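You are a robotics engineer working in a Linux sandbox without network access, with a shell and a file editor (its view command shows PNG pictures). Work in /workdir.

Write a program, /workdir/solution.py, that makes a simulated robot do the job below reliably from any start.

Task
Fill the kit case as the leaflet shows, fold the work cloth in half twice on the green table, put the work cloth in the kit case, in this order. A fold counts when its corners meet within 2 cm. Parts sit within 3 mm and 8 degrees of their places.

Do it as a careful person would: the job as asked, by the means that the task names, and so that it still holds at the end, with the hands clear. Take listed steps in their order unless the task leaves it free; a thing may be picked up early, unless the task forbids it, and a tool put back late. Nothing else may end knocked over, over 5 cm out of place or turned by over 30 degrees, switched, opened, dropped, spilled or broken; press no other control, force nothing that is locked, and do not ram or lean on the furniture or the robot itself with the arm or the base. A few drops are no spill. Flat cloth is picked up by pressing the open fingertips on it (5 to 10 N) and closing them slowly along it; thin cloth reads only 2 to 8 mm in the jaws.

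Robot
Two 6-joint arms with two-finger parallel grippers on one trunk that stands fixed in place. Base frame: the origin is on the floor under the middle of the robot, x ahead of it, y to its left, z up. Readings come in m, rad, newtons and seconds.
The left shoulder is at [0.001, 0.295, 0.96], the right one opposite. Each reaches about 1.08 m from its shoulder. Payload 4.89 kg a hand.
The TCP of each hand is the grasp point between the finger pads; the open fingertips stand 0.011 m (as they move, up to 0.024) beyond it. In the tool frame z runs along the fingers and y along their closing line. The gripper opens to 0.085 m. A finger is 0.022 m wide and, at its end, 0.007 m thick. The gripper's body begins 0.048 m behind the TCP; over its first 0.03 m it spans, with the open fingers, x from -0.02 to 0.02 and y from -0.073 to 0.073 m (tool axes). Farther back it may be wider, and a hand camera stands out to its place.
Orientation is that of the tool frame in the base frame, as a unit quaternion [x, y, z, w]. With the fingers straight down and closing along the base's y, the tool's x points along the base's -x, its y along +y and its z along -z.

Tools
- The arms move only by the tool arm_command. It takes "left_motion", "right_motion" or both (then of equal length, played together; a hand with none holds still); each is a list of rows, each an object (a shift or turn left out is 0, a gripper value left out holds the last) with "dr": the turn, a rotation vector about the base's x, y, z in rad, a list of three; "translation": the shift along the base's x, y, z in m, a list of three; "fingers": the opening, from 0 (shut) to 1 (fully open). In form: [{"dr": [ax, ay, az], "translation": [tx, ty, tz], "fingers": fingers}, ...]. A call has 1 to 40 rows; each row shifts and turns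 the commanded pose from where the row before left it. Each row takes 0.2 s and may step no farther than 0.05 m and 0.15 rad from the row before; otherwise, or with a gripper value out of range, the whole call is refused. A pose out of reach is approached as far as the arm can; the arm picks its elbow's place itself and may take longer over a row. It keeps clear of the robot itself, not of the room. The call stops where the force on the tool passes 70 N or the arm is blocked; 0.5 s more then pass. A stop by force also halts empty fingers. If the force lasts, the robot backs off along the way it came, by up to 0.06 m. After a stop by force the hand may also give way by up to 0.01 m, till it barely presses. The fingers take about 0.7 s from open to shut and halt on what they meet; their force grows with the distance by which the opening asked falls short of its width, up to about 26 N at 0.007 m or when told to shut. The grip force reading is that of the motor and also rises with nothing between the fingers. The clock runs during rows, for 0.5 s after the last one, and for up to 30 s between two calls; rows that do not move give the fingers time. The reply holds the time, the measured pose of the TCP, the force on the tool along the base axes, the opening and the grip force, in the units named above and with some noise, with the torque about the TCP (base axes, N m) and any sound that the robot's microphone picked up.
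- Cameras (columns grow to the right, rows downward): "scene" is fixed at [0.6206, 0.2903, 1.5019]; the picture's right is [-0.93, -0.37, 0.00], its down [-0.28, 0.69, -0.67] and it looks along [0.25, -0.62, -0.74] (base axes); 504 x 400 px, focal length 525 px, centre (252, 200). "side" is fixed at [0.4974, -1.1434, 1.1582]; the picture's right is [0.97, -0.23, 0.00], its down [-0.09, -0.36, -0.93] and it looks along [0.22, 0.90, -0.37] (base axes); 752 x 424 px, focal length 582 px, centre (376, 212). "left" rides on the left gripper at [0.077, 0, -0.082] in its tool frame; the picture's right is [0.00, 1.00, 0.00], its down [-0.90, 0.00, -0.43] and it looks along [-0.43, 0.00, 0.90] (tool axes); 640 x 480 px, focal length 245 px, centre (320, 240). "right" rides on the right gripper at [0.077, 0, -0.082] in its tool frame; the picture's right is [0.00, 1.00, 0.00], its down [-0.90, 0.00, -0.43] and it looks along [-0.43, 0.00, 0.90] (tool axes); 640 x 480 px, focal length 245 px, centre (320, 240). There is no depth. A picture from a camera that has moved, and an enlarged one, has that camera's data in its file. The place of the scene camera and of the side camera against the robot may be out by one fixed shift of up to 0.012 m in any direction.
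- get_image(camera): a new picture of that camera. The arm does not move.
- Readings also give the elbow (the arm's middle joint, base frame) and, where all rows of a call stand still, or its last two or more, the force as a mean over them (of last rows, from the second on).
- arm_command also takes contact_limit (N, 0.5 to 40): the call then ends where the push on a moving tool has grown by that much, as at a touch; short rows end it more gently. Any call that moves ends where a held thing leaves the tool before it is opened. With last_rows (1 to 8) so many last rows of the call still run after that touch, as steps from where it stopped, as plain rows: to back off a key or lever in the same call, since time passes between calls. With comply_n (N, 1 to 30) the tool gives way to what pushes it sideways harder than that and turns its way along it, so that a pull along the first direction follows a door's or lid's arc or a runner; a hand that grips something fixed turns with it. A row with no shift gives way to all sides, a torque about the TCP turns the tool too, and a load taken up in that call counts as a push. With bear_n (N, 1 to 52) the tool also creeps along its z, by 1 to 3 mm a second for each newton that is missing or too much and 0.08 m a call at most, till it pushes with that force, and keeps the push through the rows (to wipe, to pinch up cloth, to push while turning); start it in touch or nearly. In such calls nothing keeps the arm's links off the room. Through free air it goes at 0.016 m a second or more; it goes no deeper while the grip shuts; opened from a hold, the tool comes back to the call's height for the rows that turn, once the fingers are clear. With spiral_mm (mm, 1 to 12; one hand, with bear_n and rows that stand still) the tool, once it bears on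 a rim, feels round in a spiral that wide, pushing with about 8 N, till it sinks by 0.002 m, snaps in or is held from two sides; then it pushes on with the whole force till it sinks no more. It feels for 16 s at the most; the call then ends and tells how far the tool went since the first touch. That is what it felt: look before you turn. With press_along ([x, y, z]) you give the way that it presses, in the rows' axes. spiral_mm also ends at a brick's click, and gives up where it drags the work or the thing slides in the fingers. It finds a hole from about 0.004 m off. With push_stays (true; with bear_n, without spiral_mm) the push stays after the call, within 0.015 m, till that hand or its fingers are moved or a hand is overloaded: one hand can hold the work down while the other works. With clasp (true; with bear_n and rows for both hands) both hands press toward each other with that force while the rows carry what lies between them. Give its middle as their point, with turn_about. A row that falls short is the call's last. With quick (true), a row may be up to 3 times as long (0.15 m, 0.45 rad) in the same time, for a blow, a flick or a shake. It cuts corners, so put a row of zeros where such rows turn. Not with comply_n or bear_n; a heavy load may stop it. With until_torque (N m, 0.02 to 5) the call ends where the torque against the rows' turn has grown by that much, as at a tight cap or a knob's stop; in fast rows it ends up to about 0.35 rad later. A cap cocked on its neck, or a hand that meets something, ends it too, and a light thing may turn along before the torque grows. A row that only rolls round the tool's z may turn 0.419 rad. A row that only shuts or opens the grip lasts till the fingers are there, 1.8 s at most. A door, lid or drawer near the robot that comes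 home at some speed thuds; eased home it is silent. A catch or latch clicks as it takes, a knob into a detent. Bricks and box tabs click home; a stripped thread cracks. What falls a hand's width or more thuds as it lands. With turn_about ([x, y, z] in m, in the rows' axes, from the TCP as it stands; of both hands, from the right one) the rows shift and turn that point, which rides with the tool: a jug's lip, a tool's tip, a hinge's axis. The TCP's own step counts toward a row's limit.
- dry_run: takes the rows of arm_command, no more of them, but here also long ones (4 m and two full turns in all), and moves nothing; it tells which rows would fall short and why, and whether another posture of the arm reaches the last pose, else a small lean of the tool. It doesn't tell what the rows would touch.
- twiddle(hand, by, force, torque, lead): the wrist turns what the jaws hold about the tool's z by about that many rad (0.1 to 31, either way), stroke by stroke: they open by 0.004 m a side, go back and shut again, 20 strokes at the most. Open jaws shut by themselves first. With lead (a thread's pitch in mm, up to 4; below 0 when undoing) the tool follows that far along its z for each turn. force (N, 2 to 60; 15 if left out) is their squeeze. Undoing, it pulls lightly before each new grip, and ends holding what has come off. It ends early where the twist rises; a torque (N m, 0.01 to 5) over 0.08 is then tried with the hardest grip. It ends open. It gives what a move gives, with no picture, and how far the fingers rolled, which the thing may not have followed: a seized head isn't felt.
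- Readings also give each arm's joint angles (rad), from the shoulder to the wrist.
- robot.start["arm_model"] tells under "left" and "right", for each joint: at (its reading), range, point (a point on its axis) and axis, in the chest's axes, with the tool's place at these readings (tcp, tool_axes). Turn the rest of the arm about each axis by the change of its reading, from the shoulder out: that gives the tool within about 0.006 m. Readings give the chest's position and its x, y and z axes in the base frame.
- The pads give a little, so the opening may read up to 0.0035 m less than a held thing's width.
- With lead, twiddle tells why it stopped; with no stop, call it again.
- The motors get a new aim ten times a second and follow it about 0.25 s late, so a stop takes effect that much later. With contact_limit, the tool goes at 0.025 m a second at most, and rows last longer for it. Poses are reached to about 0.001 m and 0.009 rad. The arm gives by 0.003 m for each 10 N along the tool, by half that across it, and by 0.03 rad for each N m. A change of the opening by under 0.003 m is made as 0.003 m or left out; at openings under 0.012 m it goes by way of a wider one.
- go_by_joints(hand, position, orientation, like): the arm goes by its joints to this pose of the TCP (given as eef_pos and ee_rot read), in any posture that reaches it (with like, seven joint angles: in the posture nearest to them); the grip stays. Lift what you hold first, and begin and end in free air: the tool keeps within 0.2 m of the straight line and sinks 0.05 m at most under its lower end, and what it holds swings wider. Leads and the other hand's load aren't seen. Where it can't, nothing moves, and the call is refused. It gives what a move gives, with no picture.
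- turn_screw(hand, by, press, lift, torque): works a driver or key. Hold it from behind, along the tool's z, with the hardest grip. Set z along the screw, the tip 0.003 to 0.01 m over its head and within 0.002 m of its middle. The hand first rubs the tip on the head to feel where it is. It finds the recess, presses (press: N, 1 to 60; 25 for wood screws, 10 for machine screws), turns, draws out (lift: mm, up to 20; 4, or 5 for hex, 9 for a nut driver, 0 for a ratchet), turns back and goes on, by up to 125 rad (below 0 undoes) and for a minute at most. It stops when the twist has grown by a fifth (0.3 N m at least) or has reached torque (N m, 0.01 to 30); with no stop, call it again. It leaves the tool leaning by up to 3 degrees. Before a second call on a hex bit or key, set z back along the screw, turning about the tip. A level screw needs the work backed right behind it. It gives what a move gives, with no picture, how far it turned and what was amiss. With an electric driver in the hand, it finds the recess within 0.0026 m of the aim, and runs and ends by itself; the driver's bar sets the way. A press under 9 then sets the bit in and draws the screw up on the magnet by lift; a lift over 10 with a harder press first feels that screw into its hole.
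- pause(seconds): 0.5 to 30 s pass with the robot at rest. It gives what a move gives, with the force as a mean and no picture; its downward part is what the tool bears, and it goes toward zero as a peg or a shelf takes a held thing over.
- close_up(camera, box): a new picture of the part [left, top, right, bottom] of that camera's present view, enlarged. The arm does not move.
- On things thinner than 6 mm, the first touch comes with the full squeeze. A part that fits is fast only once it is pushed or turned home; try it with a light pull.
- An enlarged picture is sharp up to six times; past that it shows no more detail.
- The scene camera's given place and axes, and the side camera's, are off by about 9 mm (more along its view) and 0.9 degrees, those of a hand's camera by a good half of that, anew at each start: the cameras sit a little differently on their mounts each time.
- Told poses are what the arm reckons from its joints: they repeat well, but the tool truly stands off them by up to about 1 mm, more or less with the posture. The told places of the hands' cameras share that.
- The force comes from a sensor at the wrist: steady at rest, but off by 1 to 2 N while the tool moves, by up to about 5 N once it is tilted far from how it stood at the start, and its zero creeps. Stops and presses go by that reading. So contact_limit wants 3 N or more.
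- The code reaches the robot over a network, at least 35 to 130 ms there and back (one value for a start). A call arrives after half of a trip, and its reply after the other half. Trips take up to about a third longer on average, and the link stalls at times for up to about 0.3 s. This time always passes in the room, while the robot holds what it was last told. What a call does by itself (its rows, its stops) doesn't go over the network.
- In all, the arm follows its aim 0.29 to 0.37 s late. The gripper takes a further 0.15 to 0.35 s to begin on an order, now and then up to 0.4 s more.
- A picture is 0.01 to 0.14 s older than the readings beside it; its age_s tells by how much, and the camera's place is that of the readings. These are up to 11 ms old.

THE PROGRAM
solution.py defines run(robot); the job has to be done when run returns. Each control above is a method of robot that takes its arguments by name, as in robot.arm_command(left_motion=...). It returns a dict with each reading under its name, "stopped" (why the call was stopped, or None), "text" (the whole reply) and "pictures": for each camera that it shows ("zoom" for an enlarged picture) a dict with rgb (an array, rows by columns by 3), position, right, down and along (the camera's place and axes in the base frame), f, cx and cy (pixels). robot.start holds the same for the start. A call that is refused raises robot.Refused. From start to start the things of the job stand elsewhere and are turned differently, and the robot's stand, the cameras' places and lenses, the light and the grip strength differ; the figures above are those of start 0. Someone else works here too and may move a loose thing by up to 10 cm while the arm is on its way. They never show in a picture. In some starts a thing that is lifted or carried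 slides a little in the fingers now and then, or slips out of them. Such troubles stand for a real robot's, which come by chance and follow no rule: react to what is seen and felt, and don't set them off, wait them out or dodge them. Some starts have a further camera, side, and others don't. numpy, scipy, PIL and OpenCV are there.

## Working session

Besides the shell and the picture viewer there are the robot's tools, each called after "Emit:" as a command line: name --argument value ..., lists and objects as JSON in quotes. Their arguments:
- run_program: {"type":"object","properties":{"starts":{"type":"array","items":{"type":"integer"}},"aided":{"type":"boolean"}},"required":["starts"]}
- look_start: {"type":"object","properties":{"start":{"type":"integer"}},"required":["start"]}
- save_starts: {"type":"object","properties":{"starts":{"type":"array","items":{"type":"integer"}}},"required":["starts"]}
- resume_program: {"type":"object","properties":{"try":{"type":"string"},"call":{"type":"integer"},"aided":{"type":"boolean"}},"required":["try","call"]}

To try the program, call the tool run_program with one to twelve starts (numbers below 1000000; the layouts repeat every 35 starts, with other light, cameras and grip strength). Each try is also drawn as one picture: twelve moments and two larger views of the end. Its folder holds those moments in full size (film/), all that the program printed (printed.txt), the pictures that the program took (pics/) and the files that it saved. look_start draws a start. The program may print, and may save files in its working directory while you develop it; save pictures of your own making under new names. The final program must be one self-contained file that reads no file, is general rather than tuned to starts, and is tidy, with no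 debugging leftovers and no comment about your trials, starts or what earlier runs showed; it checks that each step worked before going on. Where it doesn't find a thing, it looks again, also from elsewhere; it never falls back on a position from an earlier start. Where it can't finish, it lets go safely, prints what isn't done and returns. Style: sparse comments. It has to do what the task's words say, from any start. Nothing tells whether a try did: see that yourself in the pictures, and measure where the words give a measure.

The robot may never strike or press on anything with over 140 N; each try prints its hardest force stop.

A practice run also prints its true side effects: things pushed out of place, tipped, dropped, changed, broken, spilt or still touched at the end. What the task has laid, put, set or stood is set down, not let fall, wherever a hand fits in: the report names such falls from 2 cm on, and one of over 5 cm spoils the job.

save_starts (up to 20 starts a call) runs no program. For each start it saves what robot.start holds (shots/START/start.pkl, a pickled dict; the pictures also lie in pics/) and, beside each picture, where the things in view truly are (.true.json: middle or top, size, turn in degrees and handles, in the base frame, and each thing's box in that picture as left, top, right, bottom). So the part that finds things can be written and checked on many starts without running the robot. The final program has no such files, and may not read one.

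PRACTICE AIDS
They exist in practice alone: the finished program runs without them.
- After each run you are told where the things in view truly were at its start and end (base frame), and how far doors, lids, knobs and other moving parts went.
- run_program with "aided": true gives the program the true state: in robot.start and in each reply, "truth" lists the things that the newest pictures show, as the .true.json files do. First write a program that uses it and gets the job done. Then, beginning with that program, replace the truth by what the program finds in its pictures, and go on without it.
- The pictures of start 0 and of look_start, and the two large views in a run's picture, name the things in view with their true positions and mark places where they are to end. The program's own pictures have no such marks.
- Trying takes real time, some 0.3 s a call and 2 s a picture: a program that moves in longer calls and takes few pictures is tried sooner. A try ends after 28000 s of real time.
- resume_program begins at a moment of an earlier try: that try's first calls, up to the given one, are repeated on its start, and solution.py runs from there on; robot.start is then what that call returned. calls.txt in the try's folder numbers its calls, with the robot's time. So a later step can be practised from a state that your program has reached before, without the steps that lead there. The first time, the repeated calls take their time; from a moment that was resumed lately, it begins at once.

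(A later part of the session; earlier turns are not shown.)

```bash
cd /workdir && cat src/b_view.py src/c_things.py
```

```text
def chroma(rgb):
    logs = np.log(rgb + np.float32(4))
    return logs[..., [0, 2]] - logs[..., [1]]


def likeness(rgb, colour):
    """1 at the colour (two log ratios, then the leeway in saturation and in hue), falling to 0."""
    off = (chroma(rgb) - np.float32(colour[:2])) @ np.float32(turn(np.arctan2(colour[1], colour[0])) / colour[2:])
    return np.exp(-np.sum(off ** 2, axis=-1) ** 2 / 8)


def level(xy, z):
    xy = np.asarray(xy, float)
    return np.concatenate([xy, np.broadcast_to(z, xy.shape[:-1])[..., None]], axis=-1)


class View:
    """A hand-camera picture with its geometry; mount is the camera's error on its bracket."""

    def __init__(self, picture, mount, gain=1.0):
        self.rgb = np.minimum(picture["rgb"] * np.float32(gain), np.float32(255 * np.min(gain)))
        self.f = picture["f"]
        self.centre = np.array([picture["cx"], picture["cy"]]) - 0.5
        self.told_eye = np.array(picture["position"], float)
        self.told_axes = Rotation.from_matrix([picture["right"], picture["down"], picture["along"]])
        self.hidden = np.zeros(self.rgb.shape[:2], np.uint8)
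        self.remount(mount)

    def remount(self, mount):
        self.eye = self.told_eye + self.told_axes.inv().apply(mount[:3])
        self.axes = (Rotation.from_rotvec(mount[3:6]) * self.told_axes).as_matrix()

    def project(self, points):
        d = (np.asarray(points) - self.eye) @ self.axes.T
        return self.centre + self.f * d[..., :2] / np.maximum(d[..., 2:], 1e-3)

    def locate(self, pixels, z):
        flat = (np.asarray(pixels, float) - self.centre) / self.f
        rays = flat @ self.axes[:2] + self.axes[2]
        return self.eye + rays * ((z - self.eye[2]) / np.minimum(rays[..., 2:], -1e-3))

    def scale(self, point):
        """Pixels to the metre at that point."""
        return self.f / max((point - self.eye) @ self.axes[2], 0.02)

    def cover(self, solids, margin=0.001):
        """Mask of the pixels that these convex solids take up."""
        mask = np.zeros(self.rgb.shape[:2], np.uint8)
        for solid in solids:
            hull = cv2.convexHull(np.clip(self.project(solid), -1e4, 1e4).astype(np.int32))
            cv2.fillConvexPoly(mask, hull, 1)
            cv2.polylines(mask, [hull], True, 1, max(1, int(2 * margin * self.scale(solid.mean(axis=0)))))
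        return mask

    def clear(self, pixels, mask=None):
        mask = self.hidden if mask is None else mask
        u, v = np.moveaxis(np.clip(pixels, 0, np.array(mask.shape[::-1]) - 1).astype(int), -1, 0)
        return self.inside(pixels) & (mask[v, u] == 0)

    def inside(self, pixels, margin=2):
        return np.all((pixels >= margin) & (pixels <= np.array(self.rgb.shape[1::-1]) - 1 - margin), axis=-1)

    def sample(self, pixels, layer=None):
        layer = self.rgb if layer is None else layer
        grid = np.asarray(pixels, np.float32)
        return cv2.remap(layer, grid[..., 0], grid[..., 1], cv2.INTER_LINEAR, borderMode=cv2.BORDER_REPLICATE)

    def plan(self, corner, shape, cell, z, yaw=0.0):
        """The picture laid flat at height z; rows run along x, columns along y."""
        xy = np.moveaxis(np.indices(shape), 0, -1) * cell @ turn(yaw).T + corner
        pixels = self.project(level(xy, z))
        return self.sample(pixels), self.clear(pixels)

    def edges(self, layer, points, tangents, reach):
        """Finds the edge across a contour: a fall to its right in a plain layer, any step in a coloured one."""
        at = self.project(points)
        along = self.project(points + 1e-4 * tangents) - at
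        normal = along[:, ::-1] * [-1, 1] / (np.linalg.norm(along, axis=1, keepdims=True) + 1e-12)
        steps = np.arange(-reach - 2, reach + 2.1, 0.5)
        profile = self.sample(at[:, None] + steps[:, None] * normal[:, None], layer)
        fall = -2 * ndimage.gaussian_filter1d(profile, 2, axis=1, order=1, mode="nearest")
        if fall.ndim == 3:
            fall = np.linalg.norm(fall, axis=2)
        peaks = (fall >= np.roll(fall, 1, 1)) & (fall >= np.roll(fall, -1, 1))
        worth = np.sqrt(np.maximum(fall, 0)) * peaks / (1 + (steps / reach) ** 2)
        k, i = np.arange(len(at)), 4 + worth[:, 4:-4].argmax(axis=1)
        before, peak, after = fall[k, i - 1], fall[k, i], fall[k, i + 1]
        found = peaks[k, i] & self.inside(at, reach + 2) & self.clear(at)
        offset = steps[i] + 0.25 * (after - before) / np.maximum(2 * peak - before - after, 1e-6)
        return at + np.where(found, offset, 0)[:, None] * normal, normal, np.where(found, peak, 0)

    def silhouette(self, points, count=72):
        """Points spread round the outline of a convex solid, with their tangents."""
        pixels = self.project(points)
        ring = cv2.convexHull(pixels.astype(np.float32), returnPoints=False).ravel()
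        following = np.roll(ring, -1)
        ends = np.r_[0, np.cumsum(np.linalg.norm(pixels[following] - pixels[ring], axis=1))]
        spot = np.interp((np.arange(count) + 0.5) / count * ends[-1], ends, np.arange(len(ends)))
        k = spot.astype(int)
        sides = points[following[k]] - points[ring[k]]
        return points[ring[k]] + (spot - k)[:, None] * sides, sides / np.linalg.norm(sides, axis=1, keepdims=True)


def balance(view):
    """Gains that give the green table, the commonest colour in front of the robot, its own colour."""
    flat, seen = view.plan([0.63, -0.55], (60, 160), 0.005, TABLE)
    pixels = flat[seen & (flat[..., 1] > 70)]
    ratios = chroma(pixels)
    counts, a, b = np.histogram2d(*ratios.T, bins=60, range=[(-0.45, 0.15), (-0.4, 0.2)])
    i, j = np.unravel_index(ndimage.gaussian_filter(counts, 2).argmax(), counts.shape)
    return TABLE_COLOUR / np.median(pixels[np.linalg.norm(ratios - [a[i], b[j]], axis=1) < 0.04], axis=0)


def circle(radius, count=36):
    angles = np.linspace(0, 2 * np.pi, count, endpoint=False)
    out = heading(angles).T
    return radius * out, out @ turn(np.pi / 2).T


def rectangle(half, count=10):
    """Points along the four sides, anticlockwise and clear of the corners, with their tangents."""
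    side = np.c_[np.ones(count), np.linspace(-0.85, 0.85, count)]
    turns = [turn(k * np.pi / 2).T for k in range(4)]
    return np.vstack([side @ t for t in turns]) * half, np.repeat([t[1] for t in turns], count, axis=0)


class Part:
    """A part of the kit: its shape, the coloured ring or disc near its top, its pocket and where it is."""

    def __init__(self, name, size, bevel, colour, mark, pocket):
        self.name, self.colour, self.mark = name, np.array(colour), np.array(mark) / 1000
        self.half, self.height = np.array(size[:2]) / 2000, size[2] / 1000
        self.round = size[0] == size[1]
        self.pocket = np.array(pocket) / 1000
        rim = circle(1)[0] if self.round else np.array([[1, 1], [1, -1], [-1, 1], [-1, -1]])
        b = bevel / 1000
        self.solid = np.vstack([level(rim * (self.half - inset), z)
                                for inset, z in ((b, 0), (0, b), (0, self.height - b), (b, self.height))])
        self.pos, self.rot = None, Rotation.identity()
        self.seated = False

    def upright(self):
        return self.rot.apply(UP)[2] > 0.9

    def body(self):
        return self.pos + self.rot.apply(self.solid)

    def middle(self):
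        return self.pos + self.rot.apply(UP * self.height / 2)

    def pocket_rim(self):
        points, tangents = circle(self.half[0] + PLAY) if self.round else rectangle(self.half + PLAY)
        return points + self.pocket, tangents

    def in_pocket(self, xy):
        d = np.abs(xy - self.pocket)
        return PLAY + (self.half[0] - np.hypot(*d.T) if self.round else (self.half - d).min(axis=-1))


def kit():
    """The parts in the leaflet's order, with their pockets in the case's frame (mm)."""
    return [
        Part("mint spool", (28.8, 28.8, 44), 0.5, (-0.145, -0.005, 0.055, 0.04), (9, 13.4, 37.6), (-62, -26)),
        Part("rose spool", (28.8, 28.8, 44), 0.5, (0.36, 0.17, 0.14, 0.06), (9, 13.4, 37.6), (-62, 26)),
        Part("blue bead tube", (21.8, 21.8, 56), 0.6, (-0.52, 0.63, 0.28, 0.15), (0, 10.5, 56), (-62, -72)),
        Part("amber bead tube", (21.8, 21.8, 56), 0.6, (0.5, -1.0, 0.22, 0.1), (0, 10.5, 56), (-62, 72)),
        Part("wax block", (24, 40, 32), 1.4, (0.09, -0.75, 0.27, 0.06), (0, 11.5, 32), (-123, -67)),
        Part("clasp tin", (42, 42, 30), 1.3, (0.0, 0.02, 0.06, 0.05), (0, 20.7, 29.5), (-123, 68)),
        Part("glue stick", (15.6, 15.6, 62), 1.0, (1.08, -0.13, 0.28, 0.12), (0, 7, 62), (-123, -18)),
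        Part("needle case", (15.8, 15.8, 52), 2.0, (0.52, -0.27, 0.13, 0.06), (0, 7.5, 51), (-123, 18)),
    ]


class Case:
    """The kit case; its x runs from the foam to the cloth bay."""

    HALF = np.array([0.16, 0.10])
    FOAM_MIDDLE, FOAM_HALF = np.array([-0.0935, 0.0]), np.array([0.062, 0.0957])
    BAY = np.array([0.064, 0.0])

    def __init__(self, xy, yaw):
        self.xy, self.yaw = np.array(xy), yaw

    def world(self, local):
        return np.asarray(local) @ turn(self.yaw).T + self.xy

    def local(self, xy):
        return (np.asarray(xy)[..., :2] - self.xy) @ turn(self.yaw)

    def borders(self, view, parts, wood_only):
        """The foam's visible borders in the case's frame, with the wood on their left."""
        rim, along = rectangle(self.FOAM_HALF, 16)
        facing = np.sum((self.local(view.eye) - self.FOAM_MIDDLE - rim) * (along @ turn(np.pi / 2).T), axis=1) > 0
        points, tangents = [level(rim + self.FOAM_MIDDLE, np.where(facing, FOAM, RIM))], [-along]
        for part in parts:
            rim, along = part.pocket_rim()
            for z, other in ((FOAM, FLOOR), (FLOOR, FOAM)) * (not part.seated):
                depth = part.in_pocket(self.local(view.locate(view.project(level(self.world(rim), z)), other)))
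                seen = depth > 0.0012 if wood_only or z == FLOOR else np.abs(depth + 0.0005) > 0.0017
                points.append(level(rim[seen], z))
                tangents.append(along[seen])
        return np.vstack(points), np.vstack(tangents)

    def measure(self, view, parts, reach):
        rough = reach > 0.0015
        points, tangents = self.borders(view, parts, rough)
        layer = (view.rgb[..., 0] - 0.7 * view.rgb[..., 2]) / 100 if rough else np.log(view.rgb + 20)
        pixels = max(2.0, reach * view.scale(level(self.world(self.FOAM_MIDDLE), FOAM)))
        found, normal, strength = view.edges(layer, level(self.world(points[:, :2]), points[:, 2]),
                                             level(tangents @ turn(self.yaw).T, 0), pixels)
        good = (strength > 0.02) & view.clear(found, view.cover([p.body() for p in parts if p.pos is not None], 0.0015))
        return points[good], found[good], normal[good]

    def misfit(self, view, points, found, normal):
        wall = np.any(np.abs(points[:, :2] - self.FOAM_MIDDLE) > self.FOAM_HALF - 0.001, axis=1)
        off = view.project(level(self.world(points[:, :2]), points[:, 2])) - found
        return np.sum(off * normal, axis=1) * np.where(wall, 0.4, 1)

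    def refine(self, view, parts, reaches=(0.005, 0.002, 0.0012, 0.0008)):
        """Fits the case to one view; returns the number of edge points that agree."""
        scale = view.scale(level(self.world(self.FOAM_MIDDLE), FOAM))
        for reach in reaches:
            edges, start = self.measure(view, parts, reach), np.array([*self.xy, self.yaw])
            if len(edges[0]) < 12:
                return 0
            fit = least_squares(lambda q: np.r_[Case(q[:2], q[2]).misfit(view, *edges), (q - start) * [100, 100, 30]],
                                start, loss="cauchy", f_scale=max(0.4, reach * scale / 5), x_scale=1e-3)
            self.xy, self.yaw = fit.x[:2], fit.x[2]
        return int(np.sum(np.abs(fit.fun[:-3]) < max(0.8, 0.0004 * scale)))


def find_case(view, near, span):
    """Matches the pattern of dark foam and wood over places and turns."""
    cell, size = 0.002, 181
    count = int(2 * span / cell) + size
    corner = np.asarray(near) - count // 2 * cell
    flat, seen = view.plan(corner, (count, count), cell, FOAM)
    foam = likeness(flat, FOAM_COLOUR) * (flat[..., 1] < 110) * (flat[..., 1] > 35)
    layer = ((foam - likeness(flat, WOOD_COLOUR)) * seen).astype(np.float32)
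    grid = (np.moveaxis(np.indices((size, size)), 0, -1) - size // 2) * cell
    best = (0.0, None)
    for yaw in np.arange(-45, 46, 2.5) * DEG:
        local = grid @ turn(yaw)
        pattern = np.all(np.abs(local) < Case.HALF, axis=-1) * np.where(local[..., 0] > 0, -0.3, -1.0)
        pattern[np.all(np.abs(local - Case.FOAM_MIDDLE) < Case.FOAM_HALF, axis=-1)] = 1
        score = cv2.matchTemplate(layer, (pattern / np.abs(pattern).sum()).astype(np.float32), cv2.TM_CCORR)
        if score.max() > best[0]:
            peak = np.array(np.unravel_index(score.argmax(), score.shape))
            best = (score.max(), Case(corner + (peak + size // 2) * cell, yaw))
    return best[1] if best[0] > 0.2 else None


def fit_mount(views, case, parts):
    """Finds the camera's error on its bracket from views of the empty pockets, and with it the case."""
    cases = [find_case(view, case.xy, 0.04) for view in views]
    if not all(c and c.refine(view, parts, (0.008, 0.004)) > 15 for c, view in zip(cases, views)):
        return None

    def misfit(q):
        for view in views:
            view.remount(q[:6])
        return np.concatenate([Case(q[6:8], q[8]).misfit(v, *e) for v, e in zip(views, edges)] + [15 * q[:6]])

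    q = np.r_[np.zeros(6), case.xy, case.yaw]
    for reach in (0.004, 0.002, 0.0008):
        edges = [c.measure(view, parts, reach) for c, view in zip(cases, views)]
        q = least_squares(misfit, q, loss="cauchy", f_scale=400 * reach, x_scale=1e-3).x
        errors = np.abs(misfit(q))
        cases = [Case(q[6:8], q[8])] * len(views)
    return (q[:6], cases[0]) if np.median(errors) < 0.4 and len(errors) > 400 else None


def contour(view, part, pos, rot):
    """The part's outline in this view, and the ring of a spool's thread, in the part's own frame."""
    points, tangents = view.silhouette(pos + rot.apply(part.solid))
    points, tangents = rot.inv().apply(points - pos), rot.inv().apply(tangents)
    if part.mark[0] > 0 and unit(view.eye - pos) @ rot.apply(UP) > 0.6:
        ring, along = circle(part.mark[1], 28)
        points, tangents = np.vstack([points, level(ring, part.mark[2])]), np.vstack([tangents, level(along, 0)])
    return points, tangents


def fit_part(view, part, pos, rot, moves, reaches=(0.002, 0.001, 0.0006)):
    """Fits the outline by the given moves (shift, turn about the middle); returns the share that agrees too."""
    logs, scale, hub = np.log(view.rgb + 20), view.scale(pos), UP * part.height / 2

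    def moved(q):
        new = Rotation.from_rotvec(q @ moves[:, 3:]) * rot
        return pos + q @ moves[:, :3] + rot.apply(hub) - new.apply(hub), new

    for reach in reaches:
        points, tangents = contour(view, part, pos, rot)
        found, normal, strength = view.edges(logs, pos + rot.apply(points), rot.apply(tangents), max(2, reach * scale))
        good = strength > 0.012

        def misfit(q):
            p, r = moved(q)
            return np.r_[np.sum((view.project(p + r.apply(points)) - found) * normal, axis=1)[good], q]

        fit = least_squares(misfit, np.zeros(len(moves)), loss="cauchy", f_scale=max(0.4, reach * scale / 4),
                            x_scale=1e-3)
        pos, rot = moved(fit.x)
    return pos, rot, np.sum(np.abs(fit.fun[:good.sum()]) < max(0.7, 0.0003 * scale)) / len(points)


def grain(rgb, blur):
    """Direction of the edges as (cos, sin) of the doubled angle, near unit length wherever there is one."""
    logs = cv2.GaussianBlur(np.log(rgb + 20), (0, 0), blur)
    gx, gy = (cv2.Sobel(logs, cv2.CV_32F, *order) * blur / 8 for order in ((1, 0), (0, 1)))
    xx, yy, xy = (gx * gx).sum(axis=2), (gy * gy).sum(axis=2), (gx * gy).sum(axis=2)
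    return np.dstack([xx - yy, 2 * xy]) / (xx + yy + 0.02 ** 2)[..., None]


def support(view, field, points, tangents):
    """How well the picture's edges run along each of several contours."""
    at = view.project(points)
    along = view.project(points + 1e-4 * tangents) - at
    double = 2 * np.arctan2(along[..., 1], along[..., 0])
    seen = view.sample(at, field)
    return -np.mean((seen[..., 0] * np.cos(double) + seen[..., 1] * np.sin(double)) * view.clear(at), axis=-1)


def mark_share(view, part, pos, rot):
    """How much the part's top looks as it should; the grey tin is known by the lettering on its lid."""
    radii = np.linspace(part.mark[0] + 0.001, part.mark[1] - 0.0015, 8)
    pixels = view.project(pos + level([circle(r, 32)[0] for r in radii], part.mark[2]) @ rot.as_matrix().T)
    rgb = view.sample(pixels)
    share = np.mean(likeness(rgb, part.colour) * view.inside(pixels) * (rgb.max(axis=-1) > 35))
    if part.colour[0] == 0:
        ink, paper = np.percentile(rgb[:3, :, 1], [8, 85])
        share *= np.clip((1 - ink / (paper + 1) - 0.1) / 0.15, 0, 1) * (np.percentile(rgb[5:, :, 1], 10) > 0.4 * paper)
    return float(share)


def ground(view, part, pos):
    """Height of what the part rests on, told by the colour beside its foot."""
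    ring = circle(part.half.max() + 0.002)[0]
    ring = ring[ring @ unit((view.eye - pos)[:2]) > 0]
    rgb = view.sample(view.project(pos + level(ring, 0))[None])[0]
    shares = {TRAY: likeness(rgb, TRAY_COLOUR), TABLE: likeness(rgb, np.r_[chroma(TABLE_COLOUR), 0.045, 0.04]),
              FLOOR: likeness(rgb, WOOD_COLOUR), TABLE + 0.002: likeness(rgb, CLOTH_COLOUR)}
    return max(shares, key=lambda z: shares[z].mean())


def find_standing(view, part, near, span):
    """Looks for the part standing within span of near; returns score, place and turn."""
    cell, (inner, outer, height) = 0.001, part.mark
    count, corner = int(2 * span / cell) + 51, np.asarray(near[:2]) - span - 25 * cell
    flat, seen = view.plan(corner, (count, count), cell, TRAY + height)
    down, across = (np.indices((51, 51)) - 25) * cell
    radius, double = np.hypot(down, across), 2 * np.arctan2(down, across)
    disc, ring = (radius >= inner) & (radius < outer - 0.0005), np.abs(radius - outer) < 0.0008
    field = grain(flat, 0.9) * seen[..., None]
    edge = sum(cv2.filter2D(field[..., i], -1, ring * f(double) / ring.sum()) for i, f in enumerate((np.cos, np.sin)))
    score = cv2.filter2D(likeness(flat, part.colour) * seen, -1, disc / disc.sum()) * (0.1 + np.maximum(edge, 0))
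    score = np.pad(score[25:-25, 25:-25], 25)
    peaks = np.argwhere((score == ndimage.maximum_filter(score, 15)) & (score > max(0.04, 0.4 * score.max())))
    best = (0.0, None, None)
    far = 5 if part.round else 14
    shifts = level(np.mgrid[-far:far + 1, -far:far + 1].reshape(2, -1).T * 0.001, 0)
    for peak in sorted(peaks, key=lambda p: -score[tuple(p)])[:4 if part.round else 2]:
        pos, tries = level(corner + peak * cell, TRAY), []
        field = grain(view.rgb, max(0.8, 0.0006 * view.scale(pos)))
        for yaw in [yaw_of(part.rot)] if part.round else np.arange(0, 180, 7.5) * DEG:
            rot = Rotation.from_rotvec(UP * yaw)
            points, tangents = contour(view, part, pos, rot)
            fits = support(view, field, pos + rot.apply(points) + shifts[:, None], rot.apply(tangents))
            tries.append((fits.max(), pos + shifts[fits.argmax()], rot))
        _, pos, rot = max(tries, key=lambda t: t[0])
        pos = view.locate(view.project(pos + UP * part.height / 2), ground(view, part, pos) + part.height / 2)
        pos, rot, share = fit_part(view, part, pos - UP * part.height / 2, rot, SLIDE[:2] if part.round else SLIDE)
        best = max(best, (share * mark_share(view, part, pos, rot), pos, rot), key=lambda t: t[0])
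    return best
```

```bash
cd /workdir && cat src/d_cell.py src/e_kit.py src/x_log.py src/x_kit.py
```

```text
def finger_solids(width):
    """Pads, links and body of the gripper as convex solids in the tool's frame."""
    gap, tip = width / 2 + 0.001, TIP - tip_rise(width)
    pad = [(0.011, gap, gap + 0.007, tip), (0.011, gap, gap + 0.007, tip - 0.038)]
    link = [(0.011, gap + 0.006, gap + 0.014, tip - 0.01), (0.016, gap + 0.006, gap + 0.022, tip - 0.037)]
    knuckle = [link[1], (0.021, 0.012, 0.06 + gap / 3, -0.05)]
    body = [(0.024, 0, 0.075, -0.046), (0.038, 0, 0.075, -0.07)]
    return [np.array([(sx * x, sy * y, z) for x, *ys, z in solid for y in ys for sx in (-1, 1)])
            for solid in (pad, link, knuckle, body) for sy in (-1, 1)]


class Cell(Arms):
    """The robot with its right hand camera and what it knows of the table."""

    PARK = pose((0.45, 0.3), 1.05)

    def __init__(self, robot):
        super().__init__(robot)
        self.mount, self.gain = np.zeros(6), 1.0
        self.parts, self.case = kit(), None

    def look(self, point=None, half=0.1):
        """A picture from the resting hand, enlarged to half metres either side of the point."""
        self.rest()
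        tcp, rot = self.frame()
        if point is None:
            picture = self.robot.get_image(camera="right")["pictures"]["right"]
        else:
            lens = self.robot.start["pictures"]["right"]
            axes = np.array([lens["right"], lens["down"], lens["along"]])
            axes = (rot * Rotation.from_quat(self.robot.start["right_ee_rot"]).inv()).apply(axes)
            d = axes @ (point - tcp - rot.apply(CAMERA)) - self.mount[:3]
            size = np.array(lens["rgb"].shape[1::-1]) / 2
            box = size * np.clip(half * lens["f"] / max(d[2], 0.05) / size[0], 1 / 6, 1)
            middle = np.clip(size + lens["f"] * d[:2] / max(d[2], 0.05), box, 2 * size - box)
            corners = [int(v) for v in np.r_[middle - box, middle + box]]
            picture = self.robot.close_up(camera="right", box=corners)["pictures"]["zoom"]
        view = View(picture, self.mount, self.gain)
        view.hidden = view.cover([tcp + rot.apply(solid) for solid in finger_solids(self.width())], 0.0005)
        return view

    def travel(self, goal, height=0.87, **options):
        """Goes up, across at a safe height, and down to the goal."""
        now = self.at()
        height = max(height, min(now[2], goal[2]))
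        way = [raised(p, max(0, height - p[2])) for p in (now, goal)]
        way = way[int(now[2] > height - 0.002):] + [goal] * int(goal[2] < height - 0.002)
        return self.move(way, **options)

    def reaching(self, xy, heights, yaw, limit=0.795):
        """The smallest tilt with which the right hand gets to these heights above xy, or None."""
        for tilt in np.arange(0, 31, 3) * DEG:
            if all(stretch("right", pose(xy, z, yaw, 0, tilt)) < limit for z in heights):
                return tilt
        return None

    def survey(self):
        """Finds the case from high up, and calibrates the camera on its pockets."""
        self.move(left=self.PARK, right=pose((0.70, -0.27), 1.05), jaws=JAW)
        for spot in ((0.70, -0.27), (0.72, -0.05), (0.68, -0.45), (0.66, -0.2)):
            self.travel(pose(spot, 1.05))
            self.gain = 1.0
            self.gain = balance(self.look())
            self.case = find_case(self.look(), (0.8, spot[1]), 0.3)
            if self.case and self.calibrate():
                return
        raise Trouble("the kit case was not found")

    def calibrate(self):
        foam, views = self.case.world(Case.FOAM_MIDDLE), []
        for yaw, z, tilt in ((-70, 0.80, 0), (-20, 0.95, 20), (120, 0.88, -15), (110, 0.80, 0), (40, 0.80, 10)):
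            self.move(pose(foam, z, yaw * DEG, 0, tilt * DEG))
            views.append(self.look(level(foam, FOAM), 0.14))
        fitted = fit_mount(views, self.case, self.parts)
        if fitted:
            self.mount, self.case = fitted
        return bool(fitted)

    def check_case(self, view):
        """Fits the case anew; if it is not where it was, searches the view for it."""
        case = Case(self.case.xy, self.case.yaw)
        if case.refine(view, self.parts, (0.002, 0.001)) < 25:
            case = find_case(view, self.case.xy, 0.13)
            if not case or case.refine(view, self.parts) < 35:
                return False
        self.case = case
        return True

    def relocate_case(self):
        for z, aside in ((0.95, 0.0), (1.02, 0.05), (1.02, -0.08)):
            self.travel(pose(self.case.world((-0.05, aside)), z))
            if self.check_case(self.look(level(self.case.world((-0.05, 0)), FOAM), 0.25)):
                return
        raise Trouble("the kit case was lost from sight")


def finger_gap(p, width, obstacles):
    """Least distance from the fingers, opened to this width, to the points."""
    d = attitude(p).inv().apply(obstacles - p[:3]) + UP * tip_rise(width)
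    thickness = 0.007 + np.clip(-d[:, 2] - 0.03, 0, 0.02)
    across = np.maximum(width / 2 - np.abs(d[:, 1]), np.abs(d[:, 1]) - width / 2 - thickness)
    out = np.c_[np.abs(d[:, 0]) - 0.011, across, d[:, 2]]
    return np.min(np.linalg.norm(np.maximum(out, 0), axis=1) + np.minimum(out.max(axis=1), 0))


class Filler:
    """Moves the parts from the tray to their pockets."""

    CARRY = 0.822

    def __init__(self, cell):
        self.cell = cell
        self.held = None

    def run(self):
        cell = self.cell
        self.find_all()
        for part in cell.parts:
            for _ in range(5):
                if self.pick(part) and self.place(part):
                    break
            else:
                raise Trouble(f"the {part.name} is not in its pocket")

    def find_all(self):
        cell = self.cell
        middle = cell.case.world((0, 0.2))
        for shift in ((0, 0), (-0.03, 0.08), (0, -0.1), (0.03, 0.02)):
            missing = [part for part in cell.parts if part.pos is None]
            if not missing:
                break
            cell.travel(pose(middle + shift + [-0.02, 0], 1.0, 0, 0, 5 * DEG))
            view = cell.look(level(middle + shift, RIM), 0.22)
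            for part in missing:
                score, pos, rot = find_standing(view, part, middle + shift, 0.17)
                if score > 0.2:
                    part.pos, part.rot = pos, rot
        else:
            raise Trouble("not all parts were found")
        square = next(part for part in cell.parts if not part.round)
        for part in cell.parts:
            if part.round:
                part.rot = Rotation.from_rotvec(UP * wrap(yaw_of(square.rot), np.pi / 2))

    def obstacles(self, part):
        case = self.cell.case
        edges = [rectangle(half, 40)[0] + middle for half, middle in
                 ((Case.FOAM_HALF, Case.FOAM_MIDDLE), (Case.HALF, 0), ((0.089, 0.095), Case.BAY))]
        points = [level(case.world(np.vstack(edges)), z) for z in (RIM, RIM - 0.005)]
        for other in self.cell.parts:
            if other is not part:
                rim = (circle(other.half[0], 24) if other.round else rectangle(other.half))[0]
                points += [other.pos + other.rot.apply(level(rim, z)) for z in np.linspace(0, other.height, 7)]
        return np.vstack(points)

    def plan_grip(self, part):
        """The grip with most room for the fingers both at the part and at its pocket."""
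        cell, obstacles, width = self.cell, self.obstacles(part), 2 * part.half[0]
        pocket, spin = cell.case.world(part.pocket), cell.case.yaw - yaw_of(part.rot)
        depth = min(0.026, part.height - 0.013) - tip_rise(width)
        if part.round:
            grips = [(yaw, yaw + wrap(spin)) for yaw in cell.case.yaw - wrap(spin) + np.arange(-90, 121, 15) * DEG]
        else:
            start = wrap(yaw_of(part.rot) + np.pi / 2, np.pi)
            grips = [(yaw, cell.case.yaw + end) for yaw in (start, start + np.pi) for end in (-np.pi / 2, np.pi / 2)
                     if yaw < 2.3]
        best = None
        for yaw, end in grips:
            tilts = [cell.reaching(xy, (z + depth, self.CARRY + depth), angle)
                     for xy, z, angle in ((part.pos, part.pos[2], yaw), (pocket, FLOOR, end))]
            if None in tilts:
                continue
            grip = pose(part.pos, part.pos[2] + depth, yaw, 0, max(tilts))
            room = min(finger_gap(grip, width + 0.014, obstacles) - 0.002,
                       finger_gap(pose(pocket, FLOOR + depth, end, 0, max(tilts)), width + 0.005, obstacles))
            worth = min(room, 0.005) - 0.004 * max(tilts) - 0.0005 * abs(yaw - 0.8) - 0.0002 * abs(end + 0.1 - yaw)
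            if best is None or worth > best[0]:
                best = (worth, grip, end)
        if best is None:
            raise Trouble(f"the {part.name} is out of reach")
        return best[1:]

    def spot(self, part, span):
        """Looks for the part from where the hand is; says whether it was seen."""
        view = self.cell.look(part.middle(), span + 0.04)
        score, pos, rot = find_standing(view, part, part.pos, span)
        if score > 0.25:
            part.pos, part.rot = pos, rot
        return score > 0.25

    def confirm(self, part):
        """Checks that the part is between the open fingers, and measures it once more."""
        view = self.cell.look(part.middle(), 0.055)
        part.pos, part.rot, share = fit_part(view, part, part.pos, part.rot, SLIDE[:2] if part.round else SLIDE)
        return share > 0.4

    def search(self, part):
        cell, centre = self.cell, part.pos[:2]
        for z, shift, span in ((0.95, (0, 0), 0.13), (1.0, (-0.06, 0.06), 0.2), (1.0, (-0.06, -0.08), 0.25)):
            xy = np.minimum(centre + shift, [0.8, 0.1])
            cell.travel(pose(xy, z, 0, 0, cell.reaching(xy, [z], 0) or 0), jaws=JAW)
            if self.spot(part, span):
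                return
        raise Trouble(f"the {part.name} was not found")

    def pick(self, part):
        cell, width = self.cell, 2 * part.half[0]
        for _ in range(5):
            grip, self.end = self.plan_grip(part)
            cell.travel(raised(grip, 0.82 - grip[2]), 0.835, jaws=width + 0.014)
            if not self.spot(part, 0.03):
                self.search(part)
            elif np.linalg.norm(part.pos[:2] - grip[:2]) < 0.008:
                break
        else:
            return False
        grip[:2] = part.pos[:2]
        if not part.round:
            grip[3] += wrap(yaw_of(part.rot) + np.pi / 2 - grip[3], np.pi)
        cell.move(raised(grip, part.pos[2] + part.height + 0.012 - grip[2]))
        touched = cell.move(grip, step=0.01, contact_limit=6)
        if touched or not self.confirm(part):
            cell.move(raised(grip, 0.83 - grip[2]))
            return False
        cell.grip([width + 0.003, width - 0.008, width - 0.008])
        if abs(cell.width() - width + 0.001) > 0.004:
            cell.grip([width + 0.014])
            cell.move(raised(grip, 0.83 - grip[2]))
            return False
        tcp, rot = cell.frame()
        self.held = rot.inv().apply(part.pos - tcp) * [1, 0, 1], rot.inv() * part.rot
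        self.grip = grip
        return True

    def carried(self):
        tcp, rot = self.cell.frame()
        return tcp + rot.apply(self.held[0]), rot * self.held[1]

    def aim(self, part, z):
        """The hand's pose that holds the part upright with its foot at z over its pocket."""
        case, axis = self.cell.case, self.held[1].apply(UP)
        p = pose(case.world(part.pocket), z, self.end, 0, np.arctan2(-axis[0], -axis[2]))
        if not part.round:
            p[3] += wrap(case.yaw - yaw_of(attitude(p) * self.held[1]), np.pi)
        p[:3] += attitude(p).apply(UP * TIP - self.held[0])
        return p

    def place(self, part):
        cell, width = self.cell, 2 * part.half[0]
        over = self.aim(part, FOAM + 0.016)
        stop = cell.travel(over, over[2] + self.CARRY - FOAM - 0.016, step=0.03)
        view = cell.look(level(cell.case.world(part.pocket), FOAM), 0.12)
        if cell.width() < width - 0.004:
            cell.look(); cell.move(raised(cell.at(), 0.15), jaws=JAW); cell.look(); cell.travel(pose((0.75, -0.1), 1.0)); cell.look()
            raise Trouble("lost")
        part.pos, part.rot = self.carried()
        cell.check_case(view)
        self.inspect(view, part, part.pos, part.rot)
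        pos, rot, share = fit_part(view, part, part.pos, part.rot, np.c_[cell.frame()[1].as_matrix().T, np.zeros((3, 3))][1:], (0.001, 0.0006))
        self.held = self.held[0] + cell.frame()[1].inv().apply(pos - part.pos) * [0, 1, 0], self.held[1]
        goal = self.aim(part, FOAM + 0.004)
        cell.move(goal, step=0.01)
        cell.rest()
        cell.move(goal)
        self.before = self.carried()[0]
        cell.move(raised(goal, -0.024), step=0.004, contact_limit=5)
        if self.carried()[0][2] > FLOOR + 0.004:
            cell.look(level(cell.case.world(part.pocket), FOAM), 0.07)
            cell.play({"right": [{"translation": [0, 0, 0]}] * 4}, bear_n=6, spiral_mm=5, press_along=[0, 0, -1])
        if self.carried()[0][2] > FLOOR + 0.004:
            cell.look(level(cell.case.world(part.pocket), FOAM), 0.07)
            raise Trouble("stuck")
        cell.grip([width + 0.005])
        cell.move(raised(cell.at(), 0.83 - cell.at()[2]), step=0.02)
        part.pos, part.rot = level(cell.case.world(part.pocket), FLOOR), Rotation.from_rotvec(UP * cell.case.yaw)
        part.seated = True
        return True

    def inspect(self, view, part, pos, rot):
        axes = self.cell.frame()[1].as_matrix().T
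        return fit_part(view, part, pos, rot, np.array([[*axes[1], 0, 0, 0], [*axes[2], 0, 0, 0]]))


import pickle, time, builtins
def print(*a):
    with open('dbg.txt', 'a') as f: builtins.print(*a, file=f)
np.set_printoptions(suppress=True, linewidth=200)
NAMES = dict(zip([p.name for p in kit()], ['mint kit spool','rose kit spool','blue bead tube','amber bead tube','wax block','clasp tin','glue stick','needle case']))
class Spy:
    def __init__(s, robot):
        s.robot = robot; s.start = robot.start; s.Refused = robot.Refused; s.T = {}; s.log = []; s.take(robot.start); s.n = 0; s.last = robot.start; s.tag = ''
    def take(s, r):
        t = r.get('truth')
        if t:
            t = t['things'] if isinstance(t, dict) else t
            s.T.update({x['name'] + ('_top' if 'top' in x else ''): x for x in t})
    def __getattr__(s, name):
        def call(**kw):
            r = getattr(s.robot, name)(**kw); s.take(r); s.n += 1
            if 'right_eef_pos' in r: s.last = r
            if name in ('get_image', 'close_up'):
                s.log.append(dict(n=s.n, tag=s.tag, pic=list(r['pictures'].values())[0], T=dict(s.T), state={k: v for k, v in s.last.items() if k.startswith(('right_', 'left_'))}, held=getattr(SPY, 'filler', None) and SPY.filler.held, case=SPY.cell.case and (SPY.cell.case.xy, SPY.cell.case.yaw)))
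            if name == 'arm_command' and (r['stopped'] or 'spiral_mm' in kw):
                print('   [%d] stop:' % s.n, 'touch' if 'changed by' in str(r['stopped']) else r['stopped'], np.round(r['right_contact_force'], 1), [l for l in r['text'].split('\n') if not l.startswith(('left', 'right', 'time', 'chest', 'truth', 'stopped'))] or '')
            return r
        return call
def hook(cls, name, after=None, before=None):
    old = getattr(cls, name)
    def new(self, *a, **k):
        if before: before(self, *a, **k)
        r = old(self, *a, **k)
        if after: after(self, r, *a, **k)
        return r
    setattr(cls, name, new)
def mm(x): return np.round(np.array(x) * 1e3, 1)
def tru(part):
    t = SPY.T.get(NAMES[part.name]); return t
def err(part, pos, rot):
    t = tru(part)
    return (mm(pos + rot.apply(UP * part.height / 2) - t['centre']), 'tilt', t['tilt']) if t else ''
def settag(t): SPY.tag = t
hook(Cell, 'survey', lambda s, r: print('mount', mm(s.mount[:3]), 'case', s.case.xy.round(4), round(s.case.yaw / DEG, 1)))
hook(Cell, 'check_case', lambda s, r, v: print('   case', r, mm(s.case.world((-0.09, 0)) - s._c.world((-0.09, 0))), round((s.case.yaw - s._c.yaw) / DEG, 2)), lambda s, v: setattr(s, '_c', s.case))
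hook(Filler, 'pick', lambda s, r, p: print('  pick', r, 'w', mm(s.cell.width()), *([mm(s.held[0]), np.round(s.grip[3:] / DEG), round(s.end / DEG)] if r else [])), lambda s, p: (print(p.name, '[%d]' % SPY.n), settag('pick ' + p.name)))
hook(Filler, 'spot', lambda s, r, p, span: print('   spot', span, r, *err(p, p.pos, p.rot)))
hook(Filler, 'place', lambda s, r, p: print('  place', r), lambda s, p: settag('place ' + p.name))
def insp(s, r, view, part, pos, rot):
    inv = s.cell.frame()[1].inv()
    print('   held: model', *err(part, pos, rot), 'fit shift', mm(inv.apply(r[0] - pos)), 'turn', round(inv.apply((r[1] * rot.inv()).as_rotvec())[1] / DEG, 1), 'share', round(r[2], 2), 'w', mm(s.cell.width()))
hook(Filler, 'inspect', insp)
def gripnote(s, widths, *a, **k):
    f = getattr(SPY, 'filler', None)
    if f and f.held is not None and SPY.tag.startswith('place') and len(widths) == 1:
        part = next(p for p in s.parts if p.name == SPY.tag[6:]); print('   seat', 'pre', mm(f.before[:2] - s.case.world(part.pocket)), mm(f.carried()[0] - level(s.case.world(part.pocket), FLOOR)), s.force().round(1))
hook(Arms, 'grip', None, gripnote)
hook(Filler, 'confirm', lambda s, r, p: print('   confirm', r, *err(p, p.pos, p.rot), 'share', round(LAST['fit'][2], 2)))
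LAST = {}
_fit = fit_part
def fit_part(*a, **k):
    LAST['fit'] = _fit(*a, **k); return LAST['fit']
def run(robot):
    global SPY
    SPY = Spy(robot); cell = Cell(SPY); SPY.filler = Filler(cell); SPY.cell = cell
    try:
        cell.survey(); SPY.filler.run()
        cell.travel(pose(cell.case.world((-0.05, 0)), 0.92), jaws=JAW); cell.look(level(cell.case.world(Case.FOAM_MIDDLE), FOAM), 0.15)
    except Trouble as e:
        print('TROUBLE', e); builtins.print('TROUBLE', e)
    finally:
        pickle.dump(dict(log=SPY.log, mount=cell.mount, gain=cell.gain), open('log.pkl', 'wb'))
```

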